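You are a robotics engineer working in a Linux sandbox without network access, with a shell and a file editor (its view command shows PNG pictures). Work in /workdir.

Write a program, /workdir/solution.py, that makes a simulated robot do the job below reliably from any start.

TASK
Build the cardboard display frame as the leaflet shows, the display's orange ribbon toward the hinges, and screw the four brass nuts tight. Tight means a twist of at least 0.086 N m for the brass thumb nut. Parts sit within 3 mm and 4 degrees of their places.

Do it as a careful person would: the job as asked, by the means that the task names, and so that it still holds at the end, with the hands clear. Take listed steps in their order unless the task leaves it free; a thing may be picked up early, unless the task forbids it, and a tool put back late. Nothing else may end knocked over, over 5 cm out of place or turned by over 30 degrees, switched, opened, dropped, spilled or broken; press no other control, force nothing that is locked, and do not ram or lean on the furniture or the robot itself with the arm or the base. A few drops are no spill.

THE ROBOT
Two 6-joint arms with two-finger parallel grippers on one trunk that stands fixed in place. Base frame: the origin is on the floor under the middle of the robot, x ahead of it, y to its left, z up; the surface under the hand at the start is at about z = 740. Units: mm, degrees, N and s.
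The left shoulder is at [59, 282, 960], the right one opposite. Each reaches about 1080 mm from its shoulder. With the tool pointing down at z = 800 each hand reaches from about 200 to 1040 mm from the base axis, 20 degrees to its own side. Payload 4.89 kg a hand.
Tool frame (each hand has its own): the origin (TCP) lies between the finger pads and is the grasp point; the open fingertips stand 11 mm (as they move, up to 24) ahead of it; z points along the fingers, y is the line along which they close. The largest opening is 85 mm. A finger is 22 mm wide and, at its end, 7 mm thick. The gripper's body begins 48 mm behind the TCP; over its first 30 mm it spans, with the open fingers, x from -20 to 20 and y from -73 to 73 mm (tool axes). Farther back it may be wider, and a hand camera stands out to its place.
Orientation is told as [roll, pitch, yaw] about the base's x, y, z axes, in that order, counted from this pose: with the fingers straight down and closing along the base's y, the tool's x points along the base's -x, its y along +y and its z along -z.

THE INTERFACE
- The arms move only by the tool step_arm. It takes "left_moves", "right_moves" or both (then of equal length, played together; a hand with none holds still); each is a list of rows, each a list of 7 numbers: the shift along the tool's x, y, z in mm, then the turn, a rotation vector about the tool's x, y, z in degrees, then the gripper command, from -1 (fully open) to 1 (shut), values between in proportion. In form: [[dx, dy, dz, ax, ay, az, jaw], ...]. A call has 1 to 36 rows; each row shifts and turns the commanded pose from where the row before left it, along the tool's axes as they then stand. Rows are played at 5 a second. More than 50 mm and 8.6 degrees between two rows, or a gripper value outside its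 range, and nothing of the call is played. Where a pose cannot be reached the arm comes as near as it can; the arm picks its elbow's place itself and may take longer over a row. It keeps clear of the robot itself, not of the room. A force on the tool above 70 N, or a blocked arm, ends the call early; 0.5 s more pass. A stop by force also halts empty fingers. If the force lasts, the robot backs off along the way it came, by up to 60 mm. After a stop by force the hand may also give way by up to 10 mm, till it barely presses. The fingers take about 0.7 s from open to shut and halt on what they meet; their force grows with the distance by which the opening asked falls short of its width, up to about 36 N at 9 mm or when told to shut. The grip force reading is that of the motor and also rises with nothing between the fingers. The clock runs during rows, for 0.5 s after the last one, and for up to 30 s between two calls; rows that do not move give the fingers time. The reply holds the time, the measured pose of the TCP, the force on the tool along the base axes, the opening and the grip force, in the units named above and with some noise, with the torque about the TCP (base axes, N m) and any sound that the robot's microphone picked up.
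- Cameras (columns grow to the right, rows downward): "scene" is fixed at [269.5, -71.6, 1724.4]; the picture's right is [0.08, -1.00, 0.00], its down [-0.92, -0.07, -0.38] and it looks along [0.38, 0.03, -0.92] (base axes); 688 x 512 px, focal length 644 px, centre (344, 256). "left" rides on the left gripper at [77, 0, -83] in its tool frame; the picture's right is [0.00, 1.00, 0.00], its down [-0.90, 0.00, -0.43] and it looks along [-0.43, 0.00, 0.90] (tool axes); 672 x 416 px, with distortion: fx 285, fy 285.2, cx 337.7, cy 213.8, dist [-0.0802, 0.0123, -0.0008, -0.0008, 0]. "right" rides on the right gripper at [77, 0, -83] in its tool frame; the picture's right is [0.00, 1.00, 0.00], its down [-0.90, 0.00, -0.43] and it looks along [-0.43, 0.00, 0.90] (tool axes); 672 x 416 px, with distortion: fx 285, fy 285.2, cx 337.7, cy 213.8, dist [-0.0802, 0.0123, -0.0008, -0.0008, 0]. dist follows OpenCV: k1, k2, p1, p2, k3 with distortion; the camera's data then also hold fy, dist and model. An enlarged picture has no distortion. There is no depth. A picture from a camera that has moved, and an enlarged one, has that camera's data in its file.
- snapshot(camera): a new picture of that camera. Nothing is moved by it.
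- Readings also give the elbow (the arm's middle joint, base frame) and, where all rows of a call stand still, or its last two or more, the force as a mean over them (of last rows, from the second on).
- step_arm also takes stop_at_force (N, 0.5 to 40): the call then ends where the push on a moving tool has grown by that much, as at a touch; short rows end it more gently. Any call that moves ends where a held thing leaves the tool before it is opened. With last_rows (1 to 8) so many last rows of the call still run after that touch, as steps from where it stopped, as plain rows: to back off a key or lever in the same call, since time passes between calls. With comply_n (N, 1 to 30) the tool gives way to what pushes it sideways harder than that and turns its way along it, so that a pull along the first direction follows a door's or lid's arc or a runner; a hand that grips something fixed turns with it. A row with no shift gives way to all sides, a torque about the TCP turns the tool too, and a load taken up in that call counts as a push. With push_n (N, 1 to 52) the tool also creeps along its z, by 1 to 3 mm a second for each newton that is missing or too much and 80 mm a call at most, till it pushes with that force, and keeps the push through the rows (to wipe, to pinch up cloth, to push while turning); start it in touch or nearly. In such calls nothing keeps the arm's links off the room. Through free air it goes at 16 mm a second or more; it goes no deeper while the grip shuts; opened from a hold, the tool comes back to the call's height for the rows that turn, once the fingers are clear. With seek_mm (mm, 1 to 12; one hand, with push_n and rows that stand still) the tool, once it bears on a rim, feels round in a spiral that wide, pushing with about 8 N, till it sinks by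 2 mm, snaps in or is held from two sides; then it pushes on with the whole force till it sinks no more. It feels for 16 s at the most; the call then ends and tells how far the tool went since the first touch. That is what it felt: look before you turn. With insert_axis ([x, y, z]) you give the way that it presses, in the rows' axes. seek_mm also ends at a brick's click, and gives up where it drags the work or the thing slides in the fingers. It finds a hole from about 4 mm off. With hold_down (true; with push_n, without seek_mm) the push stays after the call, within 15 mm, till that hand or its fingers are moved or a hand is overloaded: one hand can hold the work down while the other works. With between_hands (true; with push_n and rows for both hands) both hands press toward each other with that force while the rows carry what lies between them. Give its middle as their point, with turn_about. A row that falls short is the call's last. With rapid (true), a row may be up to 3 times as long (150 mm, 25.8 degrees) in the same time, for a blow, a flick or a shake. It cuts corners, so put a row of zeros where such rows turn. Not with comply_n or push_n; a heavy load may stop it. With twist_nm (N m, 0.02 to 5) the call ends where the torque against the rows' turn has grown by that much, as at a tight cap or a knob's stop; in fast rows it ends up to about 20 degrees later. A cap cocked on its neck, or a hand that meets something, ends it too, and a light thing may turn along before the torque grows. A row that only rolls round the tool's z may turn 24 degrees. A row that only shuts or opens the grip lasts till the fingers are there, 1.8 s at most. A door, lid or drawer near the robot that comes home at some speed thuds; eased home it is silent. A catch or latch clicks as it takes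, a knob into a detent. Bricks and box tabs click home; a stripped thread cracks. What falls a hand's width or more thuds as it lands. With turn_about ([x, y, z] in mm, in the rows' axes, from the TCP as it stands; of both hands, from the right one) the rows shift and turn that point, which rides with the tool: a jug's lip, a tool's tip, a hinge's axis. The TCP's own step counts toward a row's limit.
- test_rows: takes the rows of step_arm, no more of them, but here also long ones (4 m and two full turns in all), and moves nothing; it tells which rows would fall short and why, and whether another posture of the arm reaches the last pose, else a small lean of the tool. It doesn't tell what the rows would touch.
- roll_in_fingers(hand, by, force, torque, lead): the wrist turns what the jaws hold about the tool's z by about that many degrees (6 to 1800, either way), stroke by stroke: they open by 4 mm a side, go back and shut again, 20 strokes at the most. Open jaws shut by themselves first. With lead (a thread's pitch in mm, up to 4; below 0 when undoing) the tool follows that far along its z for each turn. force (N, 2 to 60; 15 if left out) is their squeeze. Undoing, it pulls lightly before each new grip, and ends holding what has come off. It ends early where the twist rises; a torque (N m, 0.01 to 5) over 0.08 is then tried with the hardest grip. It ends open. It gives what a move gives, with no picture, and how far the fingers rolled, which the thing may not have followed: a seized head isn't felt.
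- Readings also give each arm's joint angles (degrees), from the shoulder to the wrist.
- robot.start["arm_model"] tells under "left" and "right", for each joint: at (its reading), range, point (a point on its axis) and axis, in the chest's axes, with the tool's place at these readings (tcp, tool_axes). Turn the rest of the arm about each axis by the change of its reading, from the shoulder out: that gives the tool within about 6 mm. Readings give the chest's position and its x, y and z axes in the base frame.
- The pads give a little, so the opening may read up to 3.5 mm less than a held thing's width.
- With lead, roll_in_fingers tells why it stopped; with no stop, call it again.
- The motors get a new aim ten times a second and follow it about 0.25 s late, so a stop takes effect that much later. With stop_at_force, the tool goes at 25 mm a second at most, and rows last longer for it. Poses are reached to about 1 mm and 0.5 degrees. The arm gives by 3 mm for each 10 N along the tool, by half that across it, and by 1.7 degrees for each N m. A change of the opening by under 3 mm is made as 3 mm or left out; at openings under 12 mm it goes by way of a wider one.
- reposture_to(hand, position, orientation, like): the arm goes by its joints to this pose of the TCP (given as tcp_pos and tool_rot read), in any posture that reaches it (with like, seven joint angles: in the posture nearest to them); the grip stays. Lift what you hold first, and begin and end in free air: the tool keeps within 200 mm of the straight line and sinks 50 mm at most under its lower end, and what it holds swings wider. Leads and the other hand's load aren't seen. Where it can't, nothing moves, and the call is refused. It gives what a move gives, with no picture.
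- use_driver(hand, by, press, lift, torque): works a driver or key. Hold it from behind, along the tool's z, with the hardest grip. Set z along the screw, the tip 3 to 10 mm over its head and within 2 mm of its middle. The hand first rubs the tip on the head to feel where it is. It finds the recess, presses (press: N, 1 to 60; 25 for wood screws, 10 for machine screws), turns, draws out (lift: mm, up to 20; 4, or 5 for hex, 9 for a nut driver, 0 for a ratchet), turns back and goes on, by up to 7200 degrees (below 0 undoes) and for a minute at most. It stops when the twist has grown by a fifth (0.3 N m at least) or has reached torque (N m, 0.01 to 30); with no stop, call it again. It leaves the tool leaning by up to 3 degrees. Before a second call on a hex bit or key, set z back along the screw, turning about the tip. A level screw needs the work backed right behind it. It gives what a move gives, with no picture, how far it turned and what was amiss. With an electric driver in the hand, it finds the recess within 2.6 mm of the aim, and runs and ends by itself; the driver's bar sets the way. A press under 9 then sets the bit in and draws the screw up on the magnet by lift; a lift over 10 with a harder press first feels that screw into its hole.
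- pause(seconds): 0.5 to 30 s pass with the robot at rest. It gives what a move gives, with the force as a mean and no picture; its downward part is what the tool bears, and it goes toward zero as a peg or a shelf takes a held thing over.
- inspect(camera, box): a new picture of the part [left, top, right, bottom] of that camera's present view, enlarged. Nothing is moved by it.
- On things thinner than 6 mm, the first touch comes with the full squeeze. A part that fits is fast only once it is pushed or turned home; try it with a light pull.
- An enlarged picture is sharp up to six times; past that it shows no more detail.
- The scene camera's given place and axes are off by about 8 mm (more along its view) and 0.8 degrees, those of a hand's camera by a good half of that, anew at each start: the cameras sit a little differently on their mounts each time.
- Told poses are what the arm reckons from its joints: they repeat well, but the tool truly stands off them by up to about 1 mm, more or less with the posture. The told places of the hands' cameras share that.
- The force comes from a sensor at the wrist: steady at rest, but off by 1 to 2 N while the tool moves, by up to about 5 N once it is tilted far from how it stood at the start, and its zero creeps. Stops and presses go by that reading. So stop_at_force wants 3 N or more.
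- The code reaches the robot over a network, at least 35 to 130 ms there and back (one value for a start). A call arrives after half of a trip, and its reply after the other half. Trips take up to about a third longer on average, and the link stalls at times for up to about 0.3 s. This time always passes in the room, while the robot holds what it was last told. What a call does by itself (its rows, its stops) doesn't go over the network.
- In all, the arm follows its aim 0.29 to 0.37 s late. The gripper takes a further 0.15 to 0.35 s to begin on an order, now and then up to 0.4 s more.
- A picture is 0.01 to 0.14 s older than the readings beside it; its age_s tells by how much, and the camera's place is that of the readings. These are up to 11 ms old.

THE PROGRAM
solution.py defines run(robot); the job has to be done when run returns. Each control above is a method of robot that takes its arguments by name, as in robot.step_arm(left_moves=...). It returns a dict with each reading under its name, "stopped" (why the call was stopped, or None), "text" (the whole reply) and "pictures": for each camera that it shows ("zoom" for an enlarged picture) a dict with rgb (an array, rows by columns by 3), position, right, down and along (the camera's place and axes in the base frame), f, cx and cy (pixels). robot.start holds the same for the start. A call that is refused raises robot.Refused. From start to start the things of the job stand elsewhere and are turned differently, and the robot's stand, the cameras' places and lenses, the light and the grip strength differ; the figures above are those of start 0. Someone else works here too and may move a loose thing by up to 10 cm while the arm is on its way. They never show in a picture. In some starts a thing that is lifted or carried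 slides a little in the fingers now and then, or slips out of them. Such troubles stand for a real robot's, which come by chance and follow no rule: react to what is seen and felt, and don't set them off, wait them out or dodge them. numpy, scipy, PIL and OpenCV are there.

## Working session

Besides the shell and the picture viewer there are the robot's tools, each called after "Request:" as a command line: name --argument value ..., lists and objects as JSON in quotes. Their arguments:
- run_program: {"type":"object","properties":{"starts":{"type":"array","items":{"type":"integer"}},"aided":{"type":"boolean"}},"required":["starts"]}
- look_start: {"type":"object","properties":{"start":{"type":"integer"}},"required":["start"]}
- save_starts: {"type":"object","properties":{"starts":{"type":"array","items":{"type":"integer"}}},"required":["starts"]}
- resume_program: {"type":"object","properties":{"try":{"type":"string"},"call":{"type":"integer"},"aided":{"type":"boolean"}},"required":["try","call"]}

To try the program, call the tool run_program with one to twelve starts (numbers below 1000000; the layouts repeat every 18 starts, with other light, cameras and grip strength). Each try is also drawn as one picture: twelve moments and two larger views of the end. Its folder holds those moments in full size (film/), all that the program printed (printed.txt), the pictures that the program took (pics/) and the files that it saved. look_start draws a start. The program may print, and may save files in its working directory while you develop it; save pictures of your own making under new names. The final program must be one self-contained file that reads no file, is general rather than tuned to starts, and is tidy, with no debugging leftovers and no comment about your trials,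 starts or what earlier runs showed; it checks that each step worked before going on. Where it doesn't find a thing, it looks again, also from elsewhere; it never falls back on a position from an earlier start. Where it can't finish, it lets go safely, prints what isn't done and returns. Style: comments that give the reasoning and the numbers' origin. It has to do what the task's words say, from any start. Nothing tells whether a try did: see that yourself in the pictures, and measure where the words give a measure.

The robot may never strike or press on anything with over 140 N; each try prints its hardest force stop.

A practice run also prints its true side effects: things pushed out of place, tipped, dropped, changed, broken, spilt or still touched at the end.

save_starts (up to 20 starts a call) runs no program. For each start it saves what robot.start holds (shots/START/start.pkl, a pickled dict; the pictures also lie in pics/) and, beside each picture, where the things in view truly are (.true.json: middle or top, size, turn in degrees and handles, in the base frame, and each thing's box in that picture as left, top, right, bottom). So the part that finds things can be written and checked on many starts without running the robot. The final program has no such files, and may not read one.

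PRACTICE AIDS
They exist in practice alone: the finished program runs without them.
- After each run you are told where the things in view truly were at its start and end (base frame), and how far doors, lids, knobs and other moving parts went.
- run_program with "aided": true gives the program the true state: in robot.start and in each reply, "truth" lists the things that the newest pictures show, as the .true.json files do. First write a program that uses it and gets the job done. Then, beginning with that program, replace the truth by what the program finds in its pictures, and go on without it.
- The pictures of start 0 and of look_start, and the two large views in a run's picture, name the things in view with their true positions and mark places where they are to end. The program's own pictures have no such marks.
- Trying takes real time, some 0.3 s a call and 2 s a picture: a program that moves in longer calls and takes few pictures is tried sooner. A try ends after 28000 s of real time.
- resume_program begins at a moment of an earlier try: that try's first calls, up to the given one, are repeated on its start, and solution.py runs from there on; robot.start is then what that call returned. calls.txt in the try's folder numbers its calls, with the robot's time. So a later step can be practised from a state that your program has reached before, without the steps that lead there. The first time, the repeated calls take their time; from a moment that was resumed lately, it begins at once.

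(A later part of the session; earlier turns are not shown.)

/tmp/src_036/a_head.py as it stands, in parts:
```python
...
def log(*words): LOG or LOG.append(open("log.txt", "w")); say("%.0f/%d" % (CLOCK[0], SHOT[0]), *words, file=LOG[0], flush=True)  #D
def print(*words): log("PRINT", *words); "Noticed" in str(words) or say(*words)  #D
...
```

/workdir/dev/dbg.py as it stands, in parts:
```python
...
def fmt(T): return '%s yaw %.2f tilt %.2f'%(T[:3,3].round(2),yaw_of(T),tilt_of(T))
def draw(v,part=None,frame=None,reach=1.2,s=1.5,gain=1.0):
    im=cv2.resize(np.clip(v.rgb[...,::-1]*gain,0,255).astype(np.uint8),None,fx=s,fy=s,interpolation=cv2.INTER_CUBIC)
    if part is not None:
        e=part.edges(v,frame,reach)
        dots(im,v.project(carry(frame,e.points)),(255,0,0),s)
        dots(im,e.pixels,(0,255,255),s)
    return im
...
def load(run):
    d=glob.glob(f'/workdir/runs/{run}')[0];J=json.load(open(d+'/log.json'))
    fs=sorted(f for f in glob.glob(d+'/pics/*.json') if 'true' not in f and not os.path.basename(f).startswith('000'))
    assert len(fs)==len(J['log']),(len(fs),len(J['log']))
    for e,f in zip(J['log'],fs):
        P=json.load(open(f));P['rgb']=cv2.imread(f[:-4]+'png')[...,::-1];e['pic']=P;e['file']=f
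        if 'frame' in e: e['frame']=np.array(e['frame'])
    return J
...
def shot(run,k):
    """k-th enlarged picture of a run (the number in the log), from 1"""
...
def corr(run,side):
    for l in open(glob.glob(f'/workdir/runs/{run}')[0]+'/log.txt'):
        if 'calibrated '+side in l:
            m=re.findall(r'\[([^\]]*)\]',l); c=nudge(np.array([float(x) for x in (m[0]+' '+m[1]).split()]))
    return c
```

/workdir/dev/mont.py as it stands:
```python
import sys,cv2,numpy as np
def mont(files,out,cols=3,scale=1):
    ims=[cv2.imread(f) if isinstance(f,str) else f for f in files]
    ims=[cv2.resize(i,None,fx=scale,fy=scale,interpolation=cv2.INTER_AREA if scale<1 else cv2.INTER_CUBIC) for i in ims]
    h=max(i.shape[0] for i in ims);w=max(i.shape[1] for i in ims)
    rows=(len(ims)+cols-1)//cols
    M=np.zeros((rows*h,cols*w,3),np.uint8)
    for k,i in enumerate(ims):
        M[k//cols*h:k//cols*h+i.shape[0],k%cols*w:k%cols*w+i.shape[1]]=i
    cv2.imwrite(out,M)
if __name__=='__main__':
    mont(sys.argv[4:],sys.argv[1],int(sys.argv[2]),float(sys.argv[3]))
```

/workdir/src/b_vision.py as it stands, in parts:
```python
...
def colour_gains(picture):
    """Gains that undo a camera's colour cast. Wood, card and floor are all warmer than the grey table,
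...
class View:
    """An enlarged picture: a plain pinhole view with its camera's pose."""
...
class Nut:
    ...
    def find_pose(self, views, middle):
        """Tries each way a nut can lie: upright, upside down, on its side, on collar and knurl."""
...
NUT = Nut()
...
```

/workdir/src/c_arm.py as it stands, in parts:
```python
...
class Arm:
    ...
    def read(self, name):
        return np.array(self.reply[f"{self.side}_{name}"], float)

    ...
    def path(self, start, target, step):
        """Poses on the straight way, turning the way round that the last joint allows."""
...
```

```bash
cd /workdir && d=runs/047_start415; ls $d/pics | sed -n '480,500p'; ls $d/pics | grep -E "^(24[0-6]|27[0-4])_"; awk -F/ '$1>=1800' $d/log.txt | cut -c1-200 | head -70; cat dev/dbg.py; cat dev/t11.py
```

```text
1335_zoom.png
1339_zoom.json
1339_zoom.png
1340_zoom.json
1340_zoom.png
1341_zoom.json
1341_zoom.png
1342_zoom.json
1342_zoom.png
1345_zoom.json
1345_zoom.png
1346_zoom.json
1346_zoom.png
1347_zoom.json
1347_zoom.png
1348_zoom.json
1348_zoom.png
1354_zoom.json
1354_zoom.png
1355_zoom.json
1355_zoom.png
244_zoom.json
244_zoom.png
245_zoom.json
245_zoom.png
246_zoom.json
246_zoom.png
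270_zoom.json
270_zoom.png
273_zoom.json
273_zoom.png
1809/879    outline shares [np.float64(0.81), np.float64(0.82)]
1809/881    joint [663.37  29.8  746.89] yaw -30.29 tilt 0.00 share 0.61
1809/881 plate left [663.37  29.8  746.89] yaw -30.29 tilt 0.00 share 0.61
1809/881 PRINT Noticed: the left hand cannot get a view of [1006.  235.  752.].
1809/881 TROUBLE in next_nut
1818/890 overview plate [659.29  35.34 762.09] yaw -29.49 tilt 0.07
1818/890 spots [[542.0, -27.0], [331.0, -91.0], [908.0, 313.0], [1055.0, 177.0]]
1836/902 overview plate None
1836/902 spots [[542.0, -27.0], [539.0, -30.0], [331.0, -91.0], [908.0, 313.0], [1055.0, 177.0]]
1836/902 overview plate [662.18  27.78 746.16] yaw -29.19 tilt 0.04
1836/902 spots [[542.0, -27.0], [539.0, -30.0], [539.0, -31.0], [691.0, 35.0], [331.0, -91.0], [908.0, 313.0], [1055.0, 177.0]]
1836/902 overview plate [662.07  29.88 749.88] yaw -30.31 tilt 0.12
1836/902 spots [[542.0, -27.0], [539.0, -30.0], [539.0, -31.0], [691.0, 35.0], [543.0, -32.0], [331.0, -91.0], [908.0, 313.0], [1055.0, 177.0]]
1860/914 overview plate [663.04  28.8  745.89] yaw -29.52 tilt 0.10
1860/914 spots [[542.0, -27.0], [539.0, -30.0], [539.0, -31.0], [691.0, 35.0], [543.0, -32.0], [542.0, -37.0], [691.0, 44.0], [668.0, 57.0], [331.0, -91.0], [908.0, 313.0], [1055.0, 177.0]]
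1860/914 overview plate [662.47  28.26 747.41] yaw -29.94 tilt 0.24
1860/914 spots [[542.0, -27.0], [539.0, -30.0], [539.0, -31.0], [691.0, 35.0], [543.0, -32.0], [542.0, -37.0], [691.0, 44.0], [668.0, 57.0], [543.0, -34.0], [668.0, 54.0], [692.0, 40.0], [331.0, -91.0
1860/914 overview plate [663.12  28.82 746.78] yaw -30.18 tilt 0.08
1860/914 spots [[542.0, -27.0], [539.0, -30.0], [539.0, -31.0], [691.0, 35.0], [543.0, -32.0], [542.0, -37.0], [691.0, 44.0], [668.0, 57.0], [543.0, -34.0], [668.0, 54.0], [692.0, 40.0], [686.0, 42.0]
1870/915    outline shares [np.float64(0.85), np.float64(0.85)]
1870/917    joint [663.33  29.28 746.8 ] yaw -30.21 tilt 0.00 share 0.59
1870/917 plate right [663.33  29.28 746.8 ] yaw -30.21 tilt 0.00 share 0.59
1878/921    crossing [544.9 -32.7 746.4] miss 0.5
1878/921 nut right [543.73 -34.35 747.48] yaw -42.86 tilt 86.19 share 0.67 [544.9 -32.7 746.4]
1883/922    over nut [544.32 -34.14 747.48] yaw -44.72 tilt 88.78 share 0.73 tool [532.23 -45.26 767.28] yaw -136.49 tilt 155.00 put lean 50.0
1892/923    nut held [-5.74 -0.02 24.99] yaw -111.90 tilt 114.65 share 0.64 was [-4.87  0.   24.59] free [-5.55 -0.04 24.62] yaw -108.38 tilt 110.51 w 15.7 22.8
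1892/923    lay anew [570.92 -79.69 769.86] yaw -136.49 tilt 130.00 nut [559.73 -90.35 749.41] yaw -3.87 tilt 15.35
1906/924    outline shares [np.float64(0.83), np.float64(0.84)]
1906/926    joint [663.35  29.3  746.72] yaw -30.14 tilt 0.00 share 0.55
1906/926 plate right [663.35  29.3  746.72] yaw -30.14 tilt 0.00 share 0.55
1914/930    crossing [562.7 -88.3 750.8] miss 0.0
1914/930 nut right [562.93 -88.4  747.27] yaw -0.00 tilt 1.06 share 0.96 [562.7 -88.3 750.8]
1917/931    over nut [563.23 -88.13 747.25] yaw 0.01 tilt 1.38 share 0.99 tool [562.93 -88.4  768.3 ] yaw -75.00 tilt 180.00 put lean 0.0
1927/932    nut held [-0.54  0.02 20.89] yaw -75.14 tilt 177.43 share 0.91 was [-0.53  0.   20.75] free [-1.86 -0.06 22.63] yaw -75.16 tilt 177.26 w 15.7 22.4
1931/933    near studs [-0.2  0.7  0. ] share 1.00
1931/934    nut held [-0.66  0.02 21.03] yaw -75.14 tilt 177.39 share 0.90 was [-0.54  0.02 20.89] free [-1.99 -0.06 22.77] yaw -75.15 tilt 177.56 w 15.7 22.1
1934/934    stop right 1935.1 stopped in row 4 (right hand): the force on the tool changed by as much as was asked; the commanded pose now l [ 0.5 -0.7  2. ]
1935/934    on stud 2 touched True sunk 3.75 [ 0.27 -0.42] [ 0.5 -0.7  2. ]
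1938/934    stroke 0 [588.9  37.8 796.6] [-2.2 -3.5  4. ] [0.13 0.   0.  ] 15.7
1951/934    stroke 1 [590.4  37.1 795.5] [ 1.7 -2.1  3.3] [0.13 0.02 0.01] 15.9
1957/935    nut on stud 2 [ 0.35  0.04 28.72] yaw 30.13 tilt 2.93 share 0.90 off expected [-0.07 -0.77  0.97]
1966/936    outline shares [np.float64(0.87), np.float64(0.85)]
1966/938    joint [663.88  28.49 746.65] yaw -30.43 tilt 0.01 share 0.64
1966/938 plate right [663.88  28.49 746.65] yaw -30.43 tilt 0.01 share 0.64
1970/938    stop left 1972.7 stopped in row 13 (left hand): the force on the tool changed by as much as was asked; the commanded pose now l [ 0.5 -2.9  3.9]
1973/938 holder left True [593.7  69.3 784.6] yaw -120.70 tilt 134.80 vs [593.87  69.62 786.8 ] yaw -120.43 tilt 135.00
1976/939    outline shares [np.float64(0.89), np.float64(0.9)]
1976/941    joint [664.01  28.38 746.18] yaw -30.44 tilt 0.00 share 0.58
1976/941 plate right [664.01  28.38 746.18] yaw -30.44 tilt 0.00 share 0.58
1979/942    nut on stud 0 [-0.61  0.41 29.53] yaw 30.47 tilt 2.01 share 0.93 off expected [-0.32  0.66  2.53]
1991/942    stroke 0 [737.9  21.  795.9] [-1.3 -3.6  3.4] [0.14 0.02 0.02] 15.9
2004/942    stroke 1 [738.1  21.5 793.5] [ 1.4 -1.2  3.4] [ 0.12 -0.03  0.  ] 15.7
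2016/942    stroke 2 [737.6  21.1 794.1] [-1.8 -3.9  3.7] [0.17 0.04 0.02] 15.9
2029/942    stroke 3 [738.7  22.4 792.2] [ 0.3 -2.   2.7] [0.22 0.1  0.  ] 15.7
2038/942    stop right 2041.5 stopped in row 14 (right hand): the torque grew by the amount asked; the commanded pose is now the measured on [ 1.1 -2.   1. ]
2042/942    stroke 4 [738.1  21.  793. ] [ 1.1 -2.   1. ] [ 0.19  0.   -0.1 ] 15.7
2049/942    stop right 2062.7 the twist at the wrist rose to the torque asked for [-0.2 -1.7  0.3]
2063/942    final ['fingers rolled: 16.0', 'strokes: 2', 'stopped: the twist at the wrist rose to the torque asked for']
2070/943    outline shares [np.float64(0.76), np.float64(0.73)]
2070/945    joint [663.9   27.75 746.79] yaw -30.89 tilt 0.01 share 0.57
2070/945 plate right [663.9   27.75 746.79] yaw -30.89 tilt 0.01 share 0.57
2072/946    nut on stud 0 [-0.22  0.31 26.24] yaw 30.90 tilt 1.24 share 0.89 off expected [-0.03  0.38 -0.76]
2075/947    outline shares [np.float64(0.87), np.float64(0.87)]
2075/949    joint [663.95  28.01 746.78] yaw -30.88 tilt 0.00 share 0.57
2075/949 plate right [663.95  28.01 746.78] yaw -30.88 tilt 0.00 share 0.57
2078/950    nut on stud 1 [-0.47  0.38 28.32] yaw 30.90 tilt 1.94 share 0.94 off expected [-0.21  0.57  1.32]
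2089/950    stroke 0 [706.2 -33.1 794.6] [ 0.3 -1.2  1.4] [0.17 0.01 0.01] 15.9
2101/950    stroke 1 [705.9 -33.4 794.2] [-1.6 -3.6  3.8] [0.15 0.04 0.01] 15.9
2113/950    stroke 2 [706.9 -32.5 793.6] [ 0.7 -1.7  3.5] [0.2  0.02 0.01] 15.7
2126/950    stroke 3 [706.2 -33.1 794.1] [-1.4 -4.   4.4] [0.2  0.04 0.01] 15.9
import sys,json,pickle,time,glob,os
sys.path.insert(0,'/workdir/dev')
from mont import mont
for _f in sorted(glob.glob('/workdir/src/[a-z]_*.py')): exec(compile(open(_f).read(),_f,'exec'))
np.set_printoptions(suppress=True,linewidth=200)
def pic(run,n):
    f=glob.glob(f'/workdir/runs/{run}/pics/{n:03d}_*.json')
    f=[x for x in f if 'true' not in x][0]
    P=json.load(open(f));P['rgb']=cv2.imread(f[:-4]+'png')[...,::-1];return P
def fmt(T): return '%s yaw %.2f tilt %.2f'%(T[:3,3].round(2),yaw_of(T),tilt_of(T))
def draw(v,part=None,frame=None,reach=1.2,s=1.5,gain=1.0):
    im=cv2.resize(np.clip(v.rgb[...,::-1]*gain,0,255).astype(np.uint8),None,fx=s,fy=s,interpolation=cv2.INTER_CUBIC)
    if part is not None:
        e=part.edges(v,frame,reach)
        dots(im,v.project(carry(frame,e.points)),(255,0,0),s)
        dots(im,e.pixels,(0,255,255),s)
    return im
def dots(im,px,col,s,r=1.2):
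    for p in np.reshape(px,(-1,2)):
        if np.all(np.abs(p)<5000): cv2.circle(im,tuple(np.rint(((p+.5)*s-.5)*16).astype(int).tolist()),int(r*16),col,-1,cv2.LINE_AA,4)
def load(run):
    d=glob.glob(f'/workdir/runs/{run}')[0];J=json.load(open(d+'/log.json'))
    fs=sorted(f for f in glob.glob(d+'/pics/*.json') if 'true' not in f and not os.path.basename(f).startswith('000'))
    assert len(fs)==len(J['log']),(len(fs),len(J['log']))
    for e,f in zip(J['log'],fs):
        P=json.load(open(f));P['rgb']=cv2.imread(f[:-4]+'png')[...,::-1];e['pic']=P;e['file']=f
        if 'frame' in e: e['frame']=np.array(e['frame'])
    return J
DATA=[18,19,20,21,23,27,28,29,30,32,33,35]
CORR={int(k):nudge(np.array(v)) for k,v in json.load(open('/workdir/dev/corr.json')).items()}
def shot(run,k):
    """k-th enlarged picture of a run (the number in the log), from 1"""
    d=glob.glob(f'/workdir/runs/{run}')[0]
    fs=sorted((f for f in glob.glob(d+'/pics/*_zoom.json')),key=lambda f:int(os.path.basename(f).split('_')[0]))
    f=fs[k-1];P=json.load(open(f));P['rgb']=cv2.imread(f[:-4]+'png')[...,::-1];P['file']=f
    if os.path.exists(d+'/poses.txt'):
        for l in open(d+'/poses.txt'):
            w=l.split()
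            if int(w[0])==k: P['position']=[float(x) for x in w[1:]]
    return P
class Fake:
    Refused=Exception
    def __init__(s,run):
        S=pickle.load(open(glob.glob(f'/workdir/runs/{run}')[0]+'/state.pkl','rb'));s.S=S
        s.start=dict(S['start']);s.start['pictures']={c:dict(p,rgb=np.zeros((512,688,3) if c=='scene' else (416,672,3),np.uint8)) for c,p in S['pics'].items()}
def arms_of(run):
    r=Fake(run);A=[Arm(r,'left'),Arm(r,'right')]
    for a,c in zip(A,r.S['corr']): a.correction=c
    return A
import re
def corr(run,side):
    for l in open(glob.glob(f'/workdir/runs/{run}')[0]+'/log.txt'):
        if 'calibrated '+side in l:
            m=re.findall(r'\[([^\]]*)\]',l); c=nudge(np.array([float(x) for x in (m[0]+' '+m[1]).split()]))
    return c
exec(open('/workdir/dev/dbg.py').read())
run='044_start301'
def V(run,k,side):
    f=f'/workdir/runs/{run}/pics/000_{side}.json'; P=json.load(open(f)); P['rgb']=cv2.imread(f[:-4]+'png')[...,::-1]
    return View(shot(run,k),colour_gains(P),corr(run,side))
class R: pass
b=Bench.__new__(Bench); b.room=R(); b.room.plate=flat_pose([636,5,746.7],-39.2); b.level=6
for k in (176,188):
    v=V(run,k,'right')
    plan=Plan([v], b.plate[:3, 3] + 18 * UP, 130.0, 1.5)
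    print(fmt(b.find_stack([v],plan,6)))
```

```bash
cd /workdir && cat src/b_vision.py
```

```text
# ---------------------------------------------------------------- pictures

def yellowness(rgb):
    """About 0.2 on the table, 0.6 on wood, up to 0.9 on card, from 1.0 on brass."""
    r, g, b = np.moveaxis(np.maximum(rgb, 0.0) + 2.0, -1, 0)
    return np.minimum(0.5 * np.log(r * g / b ** 2), 1.4)


def colour_gains(picture):
    """Gains that undo a camera's colour cast. Wood, card and floor are all warmer than the grey table,
    so it makes up the cool end of a wide picture. It is set to its mean tint in the room's light."""
    pixels = cv2.blur(np.asarray(picture["rgb"], np.float32), (5, 5))[::4, ::4].reshape(-1, 3)
    pixels = pixels[(pixels.min(1) > 0.5 * np.median(pixels)) & (pixels.max(1) < 245.0)]
    tints = pixels / pixels[:, :1]
    table = tints[np.argsort(-tints[:, 2])[len(tints) // 10:3 * len(tints) // 10]]
    return np.array([1.0, 0.935, 0.855], np.float32) / np.median(table, axis=0)


class View:
    """An enlarged picture: a plain pinhole view with its camera's pose."""

    def __init__(self, picture, gains=1.0, correction=np.eye(4)):
        self.rgb = cv2.GaussianBlur(np.minimum(np.asarray(picture["rgb"], np.float32) * gains, 255.0), (0, 0), 0.7)
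        axes = np.array([picture["right"], picture["down"], picture["along"]], float).T
        self.told = pose(picture["position"], Rotation.from_matrix(axes).as_matrix())
        self.camera = self.told @ correction
        self.f = picture["f"]
        # The given centre counts from the pixels' corner, array indices from their middle.
        self.centre = np.array([picture["cx"], picture["cy"]]) - 0.5
        # On a log scale an edge is as strong in shade as in light.
        self.log = np.log(self.rgb + 12.0)

    @property
    def eye(self):
        return self.camera[:3, 3]

    @cached_property
    def nut_cues(self):
        """Yellowness, which falls at a nut's contour, and brightness, which falls at its bore.
        Where brass mirrors the lamp it burns out to white, so what outshines the table counts as yellow."""
        light = self.rgb[..., :2].min(-1)
        glare = np.clip((light - max(195.0, np.percentile(light, 80) + 15.0)) / 35.0, 0.0, 1.0)
        yellow = np.minimum(yellowness(self.rgb) + 1.2 * glare, 1.4)
        return cv2.GaussianBlur(np.dstack([yellow, self.log[..., :2].mean(-1)]).astype(np.float32), (0, 0), 1.0)

    def project(self, points, camera=None):
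        camera = self.camera if camera is None else camera
        q = (np.asarray(points, float) - camera[:3, 3]) @ camera[:3, :3]
        return self.centre + self.f * q[..., :2] / np.maximum(q[..., 2:], 1.0)

    def holds(self, pixels, margin=1.0):
        size = np.array(self.rgb.shape[1::-1])
        return np.all((pixels >= margin) & (pixels <= size - 1 - margin), axis=-1)

    def shows(self, points):
        return self.holds(self.project(points), 3.0)

    @staticmethod
    def sample(image, pixels):
        grid = np.asarray(pixels, np.float32).reshape(len(pixels), -1, 2)
        values = cv2.remap(image, grid[..., 0], grid[..., 1], cv2.INTER_LINEAR, borderMode=cv2.BORDER_REPLICATE)
        return values.reshape(np.shape(pixels)[:-1] + image.shape[2:])


class Plan:
    """A level square around a point as the views show it from straight above, on a regular grid."""

    def __init__(self, views, middle, half, cell):
        self.views, self.cell = views, cell
        steps = np.arange(-half, half + cell / 2, cell)
        self.points = middle + np.stack(np.meshgrid(steps, steps, [0.0], indexing="ij"), -1)[:, :, 0]
        self.seen = np.zeros(self.points.shape[:2], bool)
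        self.rgb = np.zeros(self.seen.shape + (3,), np.float32)
        self.slopes = np.zeros(self.seen.shape + (2, 3), np.float32)
        for view in views:
            pixels = view.project(self.points)
            fresh = view.holds(pixels, 3) & ~self.seen
            if not fresh.any():
                continue
            # Each view is smoothed to the grid and differenced alone, so seams make no edges.
            size = view.f * cell / np.linalg.norm(self.points[fresh].mean(0) - view.eye)
            rgb = view.sample(cv2.GaussianBlur(view.rgb, (0, 0), max(0.3, 0.4 * size)), pixels)
            self.slopes[fresh] = np.stack(np.gradient(np.log(rgb + 12.0), axis=(0, 1)), -2)[fresh]
            self.rgb[fresh] = rgb[fresh]
            self.seen |= fresh

    @cached_property
    def directions(self):
        """Edge directions as complex numbers of twice the angle, of length 1 on any clear edge."""
        field = ((self.slopes[..., 0, :] + 1j * self.slopes[..., 1, :]) ** 2).mean(-1)
        return ndimage.gaussian_filter(field / (np.abs(field) + 0.035 ** 2), 0.7).astype(np.complex64)

    def ring(self, inner, outer):
        """Weights of a mean over a ring, and the offsets that they belong to as complex numbers."""
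        count = int(outer / self.cell)
        x, y = self.cell * np.mgrid[-count:count + 1, -count:count + 1]
        weights = (np.hypot(x, y) >= inner) & (np.hypot(x, y) <= outer)
        return weights / weights.sum(), x + 1j * y

    def ring_mean(self, image, inner, outer):
        return cv2.filter2D(image, -1, self.ring(inner, outer)[0])

    def roundness(self, radius):
        """Near 1 at the middle of a circular edge of that radius."""
        weights, offsets = self.ring(radius - 0.9, radius + 0.9)
        stencil = weights * np.exp(2j * np.angle(offsets))
        return sum(cv2.filter2D(part(self.directions).copy(), -1, part(stencil).copy()) for part in (np.real, np.imag))

    def clutter(self):
        """Where the plan shows anything but the bare table, whose colour is the commonest one."""
        log = np.log(self.rgb + 12.0)
        odd = log - np.median(log[self.seen], axis=0)
        shade = odd.mean(-1, keepdims=True)
        edges = np.sqrt((self.slopes ** 2).sum(-2).mean(-1)) / self.cell
        return ~self.seen | (np.abs(odd - shade).max(-1) > 0.11) | (np.abs(shade[..., 0]) > 0.7) | (edges > 0.07)

    def peaks(self, score, least):
        """Indices of the local best scores, 7 mm or more apart, best first."""
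        tops = np.argwhere((score == ndimage.maximum_filter(score, int(14 / self.cell))) & (score > least))
        return sorted(map(tuple, tops), key=lambda index: -score[index])


# ---------------------------------------------------------------- fitting shapes to edges

# Found edges: their points in the shape's frame, their pixels, the picture's normals there in mm
# per pixel, and the number that could have been found.
Edges = namedtuple("Edges", "points pixels normals possible")


class Sections:
    """Short picture lines across a shape's edges. Each row of the shape holds an edge point,
    the direction from which the line comes, and the direction of the edge."""

    def __init__(self, view, rows, frame, reach):
        self.view, self.points = view, rows[:, 0]
        self.at = view.project(carry(frame, self.points))
        self.along = view.project(carry(frame, self.points + 0.3 * rows[:, 2])) - self.at
        out = view.project(carry(frame, self.points - rows[:, 1])) - self.at
        normal = unit(self.along[:, ::-1] * [1, -1] + 1e-9)
        scale = (out * normal).sum(1)
        self.normal, self.scale = normal * np.sign(scale)[:, None], np.abs(scale) + 1e-6
        half = np.clip(reach * self.scale, 2.5, 60.0)
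        self.steps = np.arange(-np.ceil(half.max()) - 2, np.ceil(half.max()) + 2.1, 0.5)
        self.lines = self.at[:, None] + self.steps[:, None] * self.normal[:, None]
        self.usable = (np.abs(self.steps) <= half[:, None]) & view.holds(self.lines, 3)

    def profiles(self, image):
        return sum(self.view.sample(image, self.lines + k * self.along[:, None]) for k in (-1, 0, 1)) / 3

    def edges(self, found, index, slope):
        """The edges at the crest of the slope next to each index, to a fraction of a pixel."""
        rows = np.flatnonzero(found)
        nearby = np.clip(index[rows, None] + np.arange(-2, 3), 1, len(self.steps) - 2)
        index = nearby[np.arange(len(rows)), slope[rows[:, None], nearby].argmax(1)]
        left, middle, right = (slope[rows, index + k] for k in (-1, 0, 1))
        offset = self.steps[index] + np.clip(0.25 * (left - right) / np.minimum(left - 2 * middle + right, -1e-6), -0.3, 0.3)
        return Edges(self.points[rows], self.at[rows] + offset[:, None] * self.normal[rows],
                     self.normal[rows] / self.scale[rows, None], self.view.holds(self.at, 3).sum())


def has_colour(rgb, colour):
    """Loose tests on colour ratios, which hold under any of the room's lights."""
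    r, g, b = np.moveaxis(np.maximum(rgb, 0.0) + 6.0, -1, 0)
    # In bright light red is clipped first; on these warm colours it is to green as green is to blue.
    r = np.where(r > 250.0, np.maximum(r, g * g / b), r)
    tests = {"brown": (r > 1.2 * g) & (g > 1.15 * b) & (r > 1.65 * b) & (r > 35),
             "orange": (r > 1.45 * g) & (r > 2.3 * b) & (r > 55),
             "green": (g > 1.05 * r) & (g > 1.3 * b),
             "white": (r < 1.65 * b) & (g < 1.1 * r) & (g > 0.95 * b) & (g > 60),
             "grey": (r < 1.9 * b),
             "black": (r < 1.9 * b) & (g < 75)}
    return np.select([np.asarray(colour) == name for name in tests], list(tests.values()), True)


def first_steps(sections, colour):
    """The first clear step that leaves the colour: a top face's own border, not its side wall's."""
    profile = sections.profiles(sections.view.rgb)
    slope = 2 * np.sqrt((np.gradient(np.log(profile + 12.0), axis=1) ** 2).mean(-1))
    peak = (slope >= np.roll(slope, 1, 1)) & (slope > np.roll(slope, -1, 1)) & sections.usable
    peak &= has_colour(np.roll(profile, 4, axis=1), colour)
    peak &= (slope > 0.028) & (slope > 0.35 * (slope * peak).max(1, keepdims=True))
    # The log scale draws a blurred edge toward its dark side; plain brightness tells its place.
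    return sections.edges(peak.any(1), peak.argmax(1), np.sqrt((np.gradient(profile, axis=1) ** 2).mean(-1)))


def edge_misfit(view, frame, edges, camera=None):
    return ((view.project(carry(frame, edges.points), camera) - edges.pixels) * edges.normals).sum(1)


def solve(misfit, softness, prior, rounds=4):
    """Gauss-Newton from zero. misfit gives measurements, of which stray ones count for little
    (Cauchy weights), and conditions that always count."""
    x = np.zeros(len(prior))
    for _ in range(rounds):
        measured, wanted = misfit(x)
        residual = np.concatenate([measured, wanted])
        weight = np.concatenate([1 / (1 + (measured / softness) ** 2), np.ones(len(wanted))])
        jacobian = np.stack([(np.concatenate(misfit(x + 0.01 * step)) - residual) / 0.01 for step in np.eye(len(x))], 1)
        normal = jacobian.T @ (jacobian * weight[:, None]) + np.diag(prior + 1e-4)
        x = x - np.linalg.solve(normal, jacobian.T @ (weight * residual) + prior * x)
    return x


def lies_level(frame):
    return 8.0 * np.degrees(frame[:2, 2])


def keeps_plane(reference):
    def conditions(frame):
        return np.append(lies_level(frame), 10.0 * (frame[2, 3] - reference[2, 3]))
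    return conditions


def fit(views, shape, frame, reaches=None, conditions=None):
    """Draws the shape's pose onto its edges, sought within ever shorter reaches (mm).
    Gives the pose and the share of the edges in view that agree with it."""
    for reach in reaches or shape.reaches:
        found = [shape.edges(view, frame, reach) for view in views]
        if sum(len(edges.points) for edges in found) < 15:
            return frame, 0.0

        def misfit(x, start=frame, found=found):
            moved = start @ nudge(x)
            measured = np.concatenate([edge_misfit(view, moved, edges) for view, edges in zip(views, found)])
            return measured, conditions(moved) if conditions else np.zeros(0)

        frame = frame @ nudge(solve(misfit, max(0.15 * reach, shape.roughness), reach * shape.caution))
    agreed = sum((np.abs(edge_misfit(view, frame, edges)) < shape.roughness + 0.1 + 0.4 * np.linalg.norm(edges.normals, axis=1)).sum()
                 for view, edges in zip(views, found))
    return frame, agreed / max(sum(edges.possible for edges in found), shape.least_edges)


# ---------------------------------------------------------------- the flat parts

HOLES = np.array([[68.0, 31.0, 0.0], [68.0, -31.0, 0.0], [-68.0, -31.0, 0.0], [-68.0, 31.0, 0.0]])
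STUD_TOP = 26.0


def rectangle_edges(half_x, half_y, face_inside, centre=(0.0, 0.0), spacing=3.0):
    rows = []
    for axis, sign in itertools.product((0, 1), (-1, 1)):
        half = (half_x, half_y)
        reach = half[1 - axis] - 2.5
        for along in np.linspace(-reach, reach, int(2 * reach / spacing) + 1):
            point, inward = np.array([*centre, 0.0]), np.zeros(3)
            point[axis] += sign * half[axis]
            point[1 - axis] += along
            inward[axis] = -sign if face_inside else sign
            rows.append([point, inward, np.cross(UP, inward)])
    return np.array(rows)


def circle_edges(centre, radius, count, face_inside):
    out = heading(np.arange(count) * 360.0 / count)
    return np.stack([centre + radius * out, -out if face_inside else out, np.cross(UP, out)], 1)


def grid_points(xs, ys):
    return np.array([[x, y, 0.0] for x in xs for y in ys])


class Part:
    """A flat part. Its frame lies in the middle of its top face, x along its length.

    groups are edge rows with their face's colour and the range of reaches that they are good for;
    faces are points with the colour that they show.
    """

    reaches = (6.0, 4.0, 2.0, 1.2, 0.8)
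    # Height and tilt are held back while the edges are still uncertain.
    caution = 0.02 * np.array([0, 0, 1, 1, 1, 0])

    def __init__(self, name, half, thickness, groups, faces, period=180.0, least_share=0.6, roughness=0.12):
        self.name, self.half, self.thickness, self.faces = name, np.array(half), thickness, faces
        self.period, self.least_share, self.roughness = period, least_share, roughness
        self.rows = np.concatenate([rows for rows, _, _ in groups])
        self.colour = np.concatenate([[colour] * len(rows) for rows, colour, _ in groups])
        self.ranges = np.concatenate([[span] * len(rows) for rows, _, span in groups])
        self.corners = grid_points((-half[0], half[0]), (-half[1], half[1]))
        self.least_edges = 0.6 * (self.ranges[:, 0] == 0).sum()

    def edges(self, view, frame, reach):
        good = (self.ranges[:, 0] <= reach) & (reach <= self.ranges[:, 1])
        return first_steps(Sections(view, self.rows[good], frame, reach), self.colour[good, None])

    def face_share(self, views, frame):
        """How much of its least fitting face shows the right colour."""
        shares = [1.0]
        for points, colour in self.faces:
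            pixels = [view.project(carry(frame, points)) for view in views]
            right = [view.holds(at) & has_colour(view.sample(view.rgb, at), colour) for view, at in zip(views, pixels)]
            shares.append(np.any(right, axis=0).mean())
        return min(shares)

    def shows_green(self, view, frame):
        """Whether the bezel's green shows just inside the part's edges, as when it lies on them."""
        pixels = view.project(carry(frame, self.rows[:, 0] + 2.0 * self.rows[:, 1]))
        return (view.holds(pixels) & has_colour(view.sample(view.rgb, pixels), "green")).sum() >= 3

    def matches(self, plan, count):
        """The poses at which the outline best meets the plan's edge directions. All sheets have the
        same outline, so the faces' colours have a say in the order."""
        size = plan.seen.shape[0]
        shape = [fft.next_fast_len(size + int(self.half[0] / plan.cell))] * 2
        field = fft.fft2(plan.directions, shape)
        points, normals = (self.rows[self.ranges[:, 1] > 3, k] @ [1, 1j, 0] for k in (0, 1))
        best, best_yaw = np.full((size, size), -1.0, np.float32), np.zeros((size, size))
        for yaw in np.arange(0.0, self.period, 3.0):
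            spin = np.exp(1j * np.radians(yaw))
            cells = points * spin / plan.cell
            stencil = np.zeros(shape, np.complex64)
            np.add.at(stencil, (np.rint(cells.real).astype(int), np.rint(cells.imag).astype(int)), (normals * spin) ** 2)
            score = fft.ifft2(field * np.conj(fft.fft2(stencil))).real[:size, :size] / len(points)
            best_yaw[score > best] = yaw
            best = np.maximum(best, score)
        found = [(best[index], flat_pose(plan.points[index], best_yaw[index])) for index in plan.peaks(best, 0.15)[:5 * count]]
        found.sort(key=lambda match: -match[0] * (0.5 + self.face_share(plan.views, match[1])))
        return [frame for _, frame in found[:count]]

    def confirm(self, views, guess, reaches=None, conditions=None):
        """The part's pose near the guess and the share of its edges, which is 0 if it is not there.
        Glare can bleach a face, so the more edges agree, the less is asked of the colours."""
        views = [view for view in views if view.shows(carry(guess, self.rows[:, 0])).any()]
        frame, share = fit(views, self, guess, reaches, conditions)
        return frame, share * (share > self.least_share and share + 0.4 * self.face_share(views, frame) > 0.84)

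    def follow(self, view, frame, reaches=None):
        """The new pose of a part that was just seen there, or None. Its long edges alone, which
        also fit a part that has slid lengthwise, make up a third of all."""
        frame, share = fit([view], self, frame, reaches)
        log("      follow share %.2f" % share)  #D
        return frame if share > 0.45 else None

    def search(self, views, plan, count=6):
        """All such parts in the plan, the clearest first."""
        found = []
        for frame, share in sorted((self.confirm(views, guess) for guess in self.matches(plan, count)), key=lambda result: -result[1]):
            if share and all(level_gap(frame, other) > 30.0 for other in found):
                found.append(frame)
        return found

    def sight(self, view, guess, radius):
        """Yields the parts of this kind that one view shows near the guess, level or aslant."""
        for height in (0.0, 14.0, -12.0):
            plan = Plan([view], guess[:3, 3] + height * UP, radius + 85.0, 1.5)
            for match, slant in itertools.product(self.matches(plan, 3), ((0, 0), (0, 10), (0, -10), (16, 0), (-16, 0))):
                frame, share = self.confirm([view], match @ nudge([0, 0, 0, *slant, 0]), (8.0, 6.0) + self.reaches)
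                if share and level_gap(frame, guess) < radius:
                    yield frame


def sheet(name, colour, window):
    """The long outer edges carry a 1 mm strip of flutes, so they serve the rough fit alone."""
    outline = rectangle_edges(77.0, 40.0, True)
    ends = outline[:, 1, 0] != 0
    holes = np.concatenate([circle_edges(hole, 2.75, 16, False) for hole in HOLES])
    bars = np.concatenate([grid_points(np.linspace(-55, 55, 8), (-32, 32)), grid_points((-69, 69), (-16, 0, 16))])
    return Part(name, (77.0, 39.0), 3.6,
                [(outline[ends], colour, (0, 9)), (outline[~ends], colour, (3, 9)),
                 (rectangle_edges(*window, False), colour, (0, 9)), (holes, colour, (0, 2))], [(bars, colour)])


def display_edges():
    screen = rectangle_edges(57.0, 20.0, True, centre=(0.0, -1.0), spacing=2.0)
    screen = screen[(screen[:, 0, 1] < 0) | (np.abs(screen[:, 0, 0]) > 25.0)]
    ribbon = rectangle_edges(22.1, 5.2, True, centre=(0.0, 18.9), spacing=2.0)
    # Glare turns the black screen to any grey.
    return [(screen, "grey", (0, 9)), (ribbon, "brown", (0, 4))]


SPACER = sheet("brown spacer", "brown", (50.0, 18.0))
FRAME = sheet("white frame", "white", (61.2, 25.2))
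BEZEL = sheet("green bezel", "green", (55.0, 19.5))
PLATE = Part("back plate", (77.0, 40.0), 6.0, [(rectangle_edges(77.0, 40.0, True, spacing=2.0), "brown", (0, 9))],
             [(grid_points(np.linspace(-42, 42, 6), np.linspace(-14, 14, 5)), "brown")])
# The layers have half a mm of play, so the outline of the whole stack is that much rougher.
STACK = Part("stack", (77.0, 39.5), None, [(rectangle_edges(77.0, 39.5, True, spacing=2.0), "any", (0, 9))], [],
             least_share=0.45, roughness=0.5)
DISPLAY = Part("display", (60.0, 24.0), 14.0, display_edges(),
               [(grid_points(np.linspace(-16, 16, 5), (17, 21)), "orange"),
                (grid_points(np.linspace(-48, 48, 7), (-14, -4, 6)), "black")], period=360.0, least_share=0.45)


class Studs:
    """The round tips of studs, 5 mm across, in the plate's frame."""

    reaches = (2.2, 1.5, 1.0, 0.6, 0.4)
    roughness = 0.08
    caution = Part.caution

    def __init__(self, places):
        self.tips = places + STUD_TOP * UP
        self.least_edges = 20 * len(places)

    def edges(self, view, frame, reach):
        eye, rows = carry(inverse(frame), view.eye), []
        for centre in self.tips - 2.5 * UP:
            sight = unit(centre - eye)
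            up = unit(UP - sight[2] * sight)
            side = np.cross(sight, up)
            for angle in np.radians(np.linspace(-90, 90, 19)):
                out = np.cos(angle) * up + np.sin(angle) * side
                rows.append([centre + 2.5 * out, out, np.cross(sight, out)])
            rows += [[centre - depth * UP + 2.5 * out, out, up] for depth in (0.8, 1.6, 2.4) for out in (-side, side)]
        return first_steps(Sections(view, np.array(rows), frame, reach), "any")


class Assembly:
    """Shapes, each with its height over the plate, that are fitted as one."""

    reaches = (2.2, 1.5, 1.0, 0.6)
    roughness, caution = 0.12, Part.caution
    least_edges = 120

    def __init__(self, members):
        self.members = members

    def edges(self, view, frame, reach):
        found = []
        for shape, height in self.members:
            edges = shape.edges(view, frame @ pose(height * UP), reach)
            found.append(edges._replace(points=edges.points + height * UP))
        *arrays, possible = zip(*found)
        return Edges(*map(np.concatenate, arrays), sum(possible))


def hinge_contrast(views, plate):
    """How much more edge there is where the hinges belong (two 32 mm leaves on the +y side)
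    than beside them, as a ratio."""
    def edge_strength(xs):
        points = carry(plate, grid_points(xs, np.arange(44.0, 56.0, 0.5)) - 3.0 * UP)
        view = max(views, key=lambda view: view.shows(points).sum())
        across = view.sample(view.log, view.project(points)).reshape(len(xs), -1, 3)
        return np.median(np.abs(np.diff(across, axis=1)).sum((1, 2)))

    leaves = min(edge_strength(sign * np.arange(23.0, 50.0, 2.0)) for sign in (-1, 1))
    return leaves / (edge_strength(np.arange(-14.0, 15.0, 2.0)) + 0.3)


# ---------------------------------------------------------------- the nuts

NUT_RADIUS = 8.0
NUT_PITCH = 0.8
NUT_TOP, NUT_BOTTOM = 4.5, -7.5


class Nut:
    """A knurl 16 mm across and 9 mm high on a collar 10.6 mm across and 3 mm high. Its frame lies
    in the knurl's middle, z away from the collar."""

    name = "nut"
    reaches = (2.5, 1.5, 1.0, 0.7)
    roughness = 0.25
    caution = np.array([0, 0, 0, 0.002, 0.002, 10.0])
    least_edges = 50
    # Radius of the side, radius of the chamfered rims, lower and upper end.
    bodies = ((7.95, 7.6, -4.4, 4.4), (5.3, 5.2, NUT_BOTTOM, -4.5))

    @staticmethod
    def contour(eye, side, rim, low, high):
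        """Of a cylinder: its rims where just one of face and side is in view, and two side lines."""
        rows = []
        for z, face_seen in ((low, eye[2] < low), (high, eye[2] > high)):
            circle = circle_edges(z * UP, rim, 48, True)
            rows += list(circle[(-circle[:, 1] @ eye > rim) != face_seen])
        distance = np.hypot(eye[0], eye[1])
        if distance > 2 * side:
            for out in heading(np.degrees(np.arctan2(eye[1], eye[0]) + np.array([-1, 1]) * np.arccos(side / distance))):
                rows += [[side * out + z * UP, -out, UP] for z in np.arange(low + 1.2, high - 1.0, 1.5)]
        return np.array(rows)

    def edges(self, view, frame, reach):
        eye = carry(inverse(frame), view.eye)
        contours = [self.contour(eye, *body) for body in self.bodies]
        pixels = [view.project(carry(frame, rows[:, 0])).astype(np.float32) for rows in contours]
        hulls = [cv2.convexHull(at) for at in pixels]
        rows = np.concatenate([rows[[cv2.pointPolygonTest(hull, point.tolist(), False) < 0 for point in at]]
                               for rows, at, hull in zip(contours, pixels, hulls[::-1])])
        outer = len(rows)
        if abs(unit(eye)[2]) > 0.3:
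            # On the collar's side the bore begins 0.7 mm down, under a countersink.
            bore = circle_edges(UP * (NUT_TOP if eye[2] > 0 else NUT_BOTTOM + 0.7), 2.85, 32, False)
            rows = np.concatenate([rows, bore])
        sections = Sections(view, rows, frame, reach)
        cues = sections.profiles(view.nut_cues)
        fall = -np.gradient(np.concatenate([cues[:outer, :, 0], cues[outer:, :, 1]]), axis=1) * sections.usable
        return sections.edges(fall.max(1) > 0.012, fall.argmax(1), fall)

    @staticmethod
    def spots(plan):
        """Places that may be nuts. First come bright rings around a darker bore, which show even where
        glare bleaches a whole top; then brass patches of that size, their highlights filled in, with
        no brass around them."""
        top, bore = (plan.ring_mean(plan.rgb.mean(-1), *radii) for radii in ((4.0, 6.5), (0.0, 2.0)))
        ring = plan.roundness(7.7) * (bore < 0.8 * top) * (top > 150.0)
        yellow = ndimage.grey_closing(yellowness(plan.rgb), int(5.0 / plan.cell))
        brass = np.clip((yellow - 0.75) / 0.25, 0.0, 1.0)
        patch = ndimage.gaussian_filter(plan.ring_mean(brass, 0.0, 7.5) - 2.0 * plan.ring_mean(brass, 13.0, 17.0), 2.0 / plan.cell)
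        return [plan.points[index] for index in plan.peaks(np.maximum(patch, ring + (ring > 0.55)), 0.45)]

    def find_pose(self, views, middle):
        """Tries each way a nut can lie: upright, upside down, on its side, on collar and knurl."""
        rests = [(0, 0), (180, 0)] + list(itertools.product((49, 90), range(0, 360, 45)))
        fits = []
        for tilt, azimuth in rests:
            fits.append(fit(views, self, pose(middle, turn(tilt * heading(azimuth))), (3.5,) + self.reaches))
            if len(fits) >= 2 and max(share for _, share in fits) > 0.85:
                break
        return max(fits, key=lambda result: result[1])


NUT = Nut()


def crossing(eyes, points):
    """The point nearest to the rays from the eyes through the points, and how far they miss it."""
    across = [np.eye(3) - np.outer(ray, ray) for ray in unit(np.array(points) - eyes)]
    point = np.linalg.solve(sum(across) + 1e-6 * np.eye(3), sum(a @ eye for a, eye in zip(across, eyes)) + 1e-6 * np.array(points[0]))
    return point, max(np.linalg.norm(a @ (point - eye)) for a, eye in zip(across, eyes))
```

```bash
cd /workdir && cat > dev/t12.py <<'EOF'
exec(open('/workdir/dev/dbg.py').read())
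run='047_start415'
def V(run,k,side):
    f=f'/workdir/runs/{run}/pics/000_{side}.json'; P=json.load(open(f)); P['rgb']=cv2.imread(f[:-4]+'png')[...,::-1]
    return View(shot(run,k),colour_gains(P),corr(run,side))
ims=[]
for ks in ((242,244),(271,273),(919,921)):
    vs=[V(run,k,'right') for k in ks]
    mid=np.array([545.2,-32.5,748.5]) if ks[0]<900 else np.array([544.9,-32.7,746.4])
    nut,share=NUT.find_pose(vs,mid)
    print(ks,fmt(nut),share)
    for v in vs: ims.append(draw(v,NUT,nut,0.7,0.8))
print([i.shape for i in ims])
h=max(i.shape[0] for i in ims); w=max(i.shape[1] for i in ims)
ims=[np.pad(i,((0,h-i.shape[0]),(0,w-i.shape[1]),(0,0))) for i in ims]
cv2.imwrite('view/t12.png',np.vstack([np.hstack(ims[0::2]),np.hstack(ims[1::2])]))
EOF
python dev/t12.py
```

```text
(242, 244) [545.6  -31.86 744.5 ] yaw -44.98 tilt 92.17 0.45714285714285713
(271, 273) [544.33 -33.73 748.04] yaw -0.19 tilt 163.88 0.45555555555555555
(919, 921) [543.7  -34.44 747.67] yaw -42.68 tilt 86.69 0.7485714285714286
[(333, 538, 3), (333, 538, 3), (333, 538, 3), (333, 538, 3), (333, 538, 3), (333, 538, 3)]
```

View /workdir/view/t12.png

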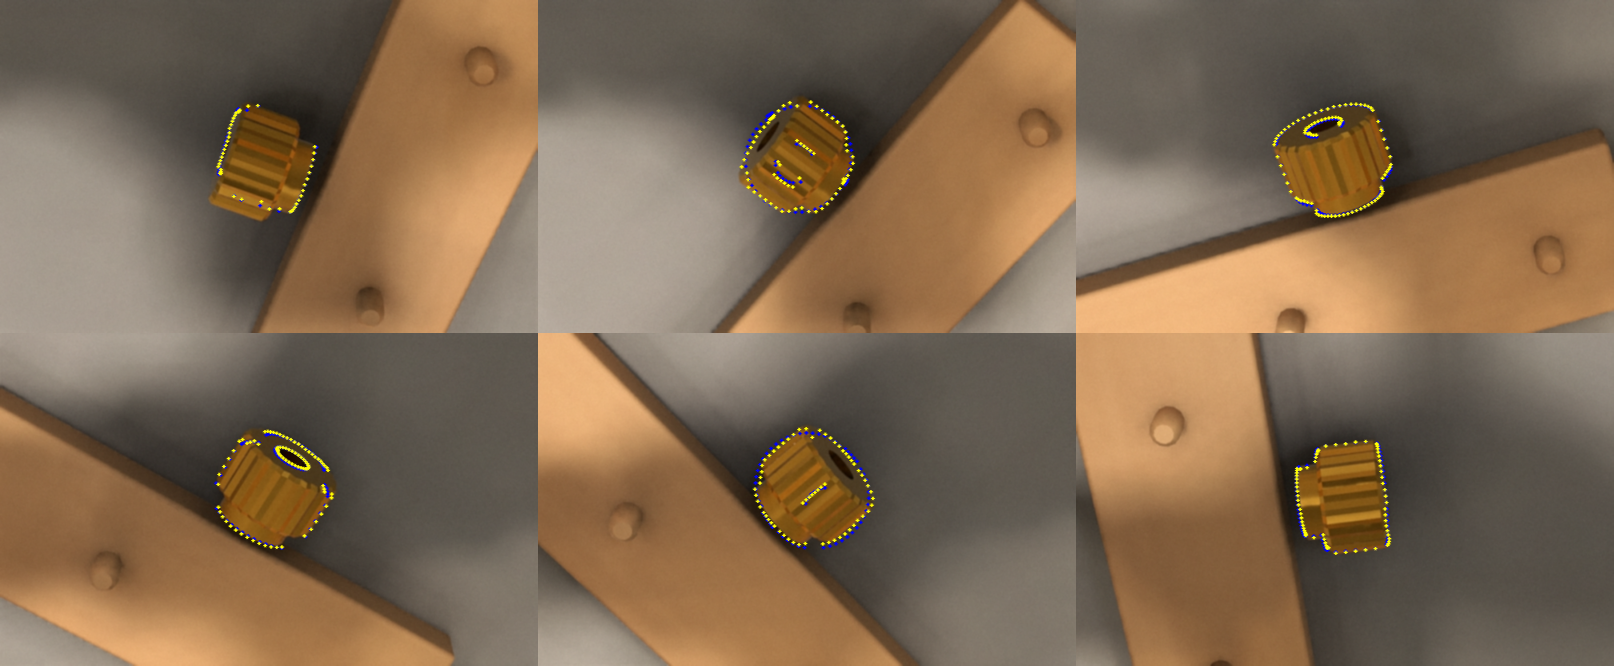

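```bash
cd /workdir && nproc && cat > dev/t13.py <<'EOF'
exec(open('/workdir/dev/dbg.py').read())
cases=[]
for d in sorted(glob.glob('/workdir/runs/04[0-7]_start*'))+sorted(glob.glob('/workdir/runs/03[3-9]_start*')):
    run=os.path.basename(d)
    if not os.path.exists(d+'/log.txt'): continue
    for l in open(d+'/log.txt'):
        m=re.match(r'(\d+)/(\d+) nut (left|right) \[([^\]]*)\] yaw (\S+) tilt (\S+) share (\S+) \[([^\]]*)\]',l)
        if m:
            tilt,share=float(m[6]),float(m[7])
            if share<0.85 or 8<tilt<172: cases.append((run,int(m[2]),m[3],[float(x) for x in m[8].split()],tilt,share))
print(len(cases))
for c in cases: print(c)
pickle.dump(cases,open('/workdir/dev/nutcases.pkl','wb'))
EOF
python dev/t13.py
```

```text
2
21
('044_start303', 203, 'right', [602.6, -60.3, 750.1], 71.31, 0.64)
('044_start303', 251, 'right', [622.9, -89.3, 748.4], 88.08, 0.71)
('044_start303', 268, 'right', [665.9, -148.5, 747.3], 88.86, 0.82)
('044_start308', 206, 'right', [675.3, -279.9, 748.8], 88.89, 0.69)
('044_start309', 169, 'left', [913.4, 57.8, 749.6], 47.27, 0.98)
('044_start311', 182, 'right', [789.2, -106.2, 746.9], 48.05, 0.97)
('044_start311', 199, 'right', [634.3, -113.2, 746.2], 50.63, 0.97)
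('044_start311', 402, 'right', [796.1, -112.6, 747.9], 89.81, 0.86)
('045_start321', 200, 'right', [594.6, -51.5, 750.5], 56.42, 0.59)
('046_start401', 200, 'right', [633.9, -113.9, 745.9], 50.69, 0.98)
('046_start411', 156, 'right', [604.0, -59.3, 748.5], 76.04, 0.52)
('047_start415', 244, 'right', [545.4, -32.7, 748.5], 92.19, 0.47)
('047_start415', 273, 'right', [545.2, -32.4, 748.6], 164.39, 0.46)
('047_start415', 629, 'right', [545.7, -32.1, 747.6], 28.46, 0.45)
('047_start415', 921, 'right', [544.9, -32.7, 746.4], 86.19, 0.67)
('047_start419', 168, 'right', [634.7, -113.2, 746.1], 50.1, 0.96)
('047_start429', 171, 'right', [625.6, -88.2, 747.9], 89.82, 0.87)
('047_start437', 176, 'right', [529.8, -76.4, 748.0], 88.37, 0.71)
('047_start437', 252, 'right', [658.0, -105.4, 750.2], 92.85, 0.78)
('036_start221', 411, 'right', [634.8, -112.8, 745.2], 55.76, 0.8)
('037_start231', 168, 'right', [603.0, -59.5, 748.4], 89.81, 0.8)
```

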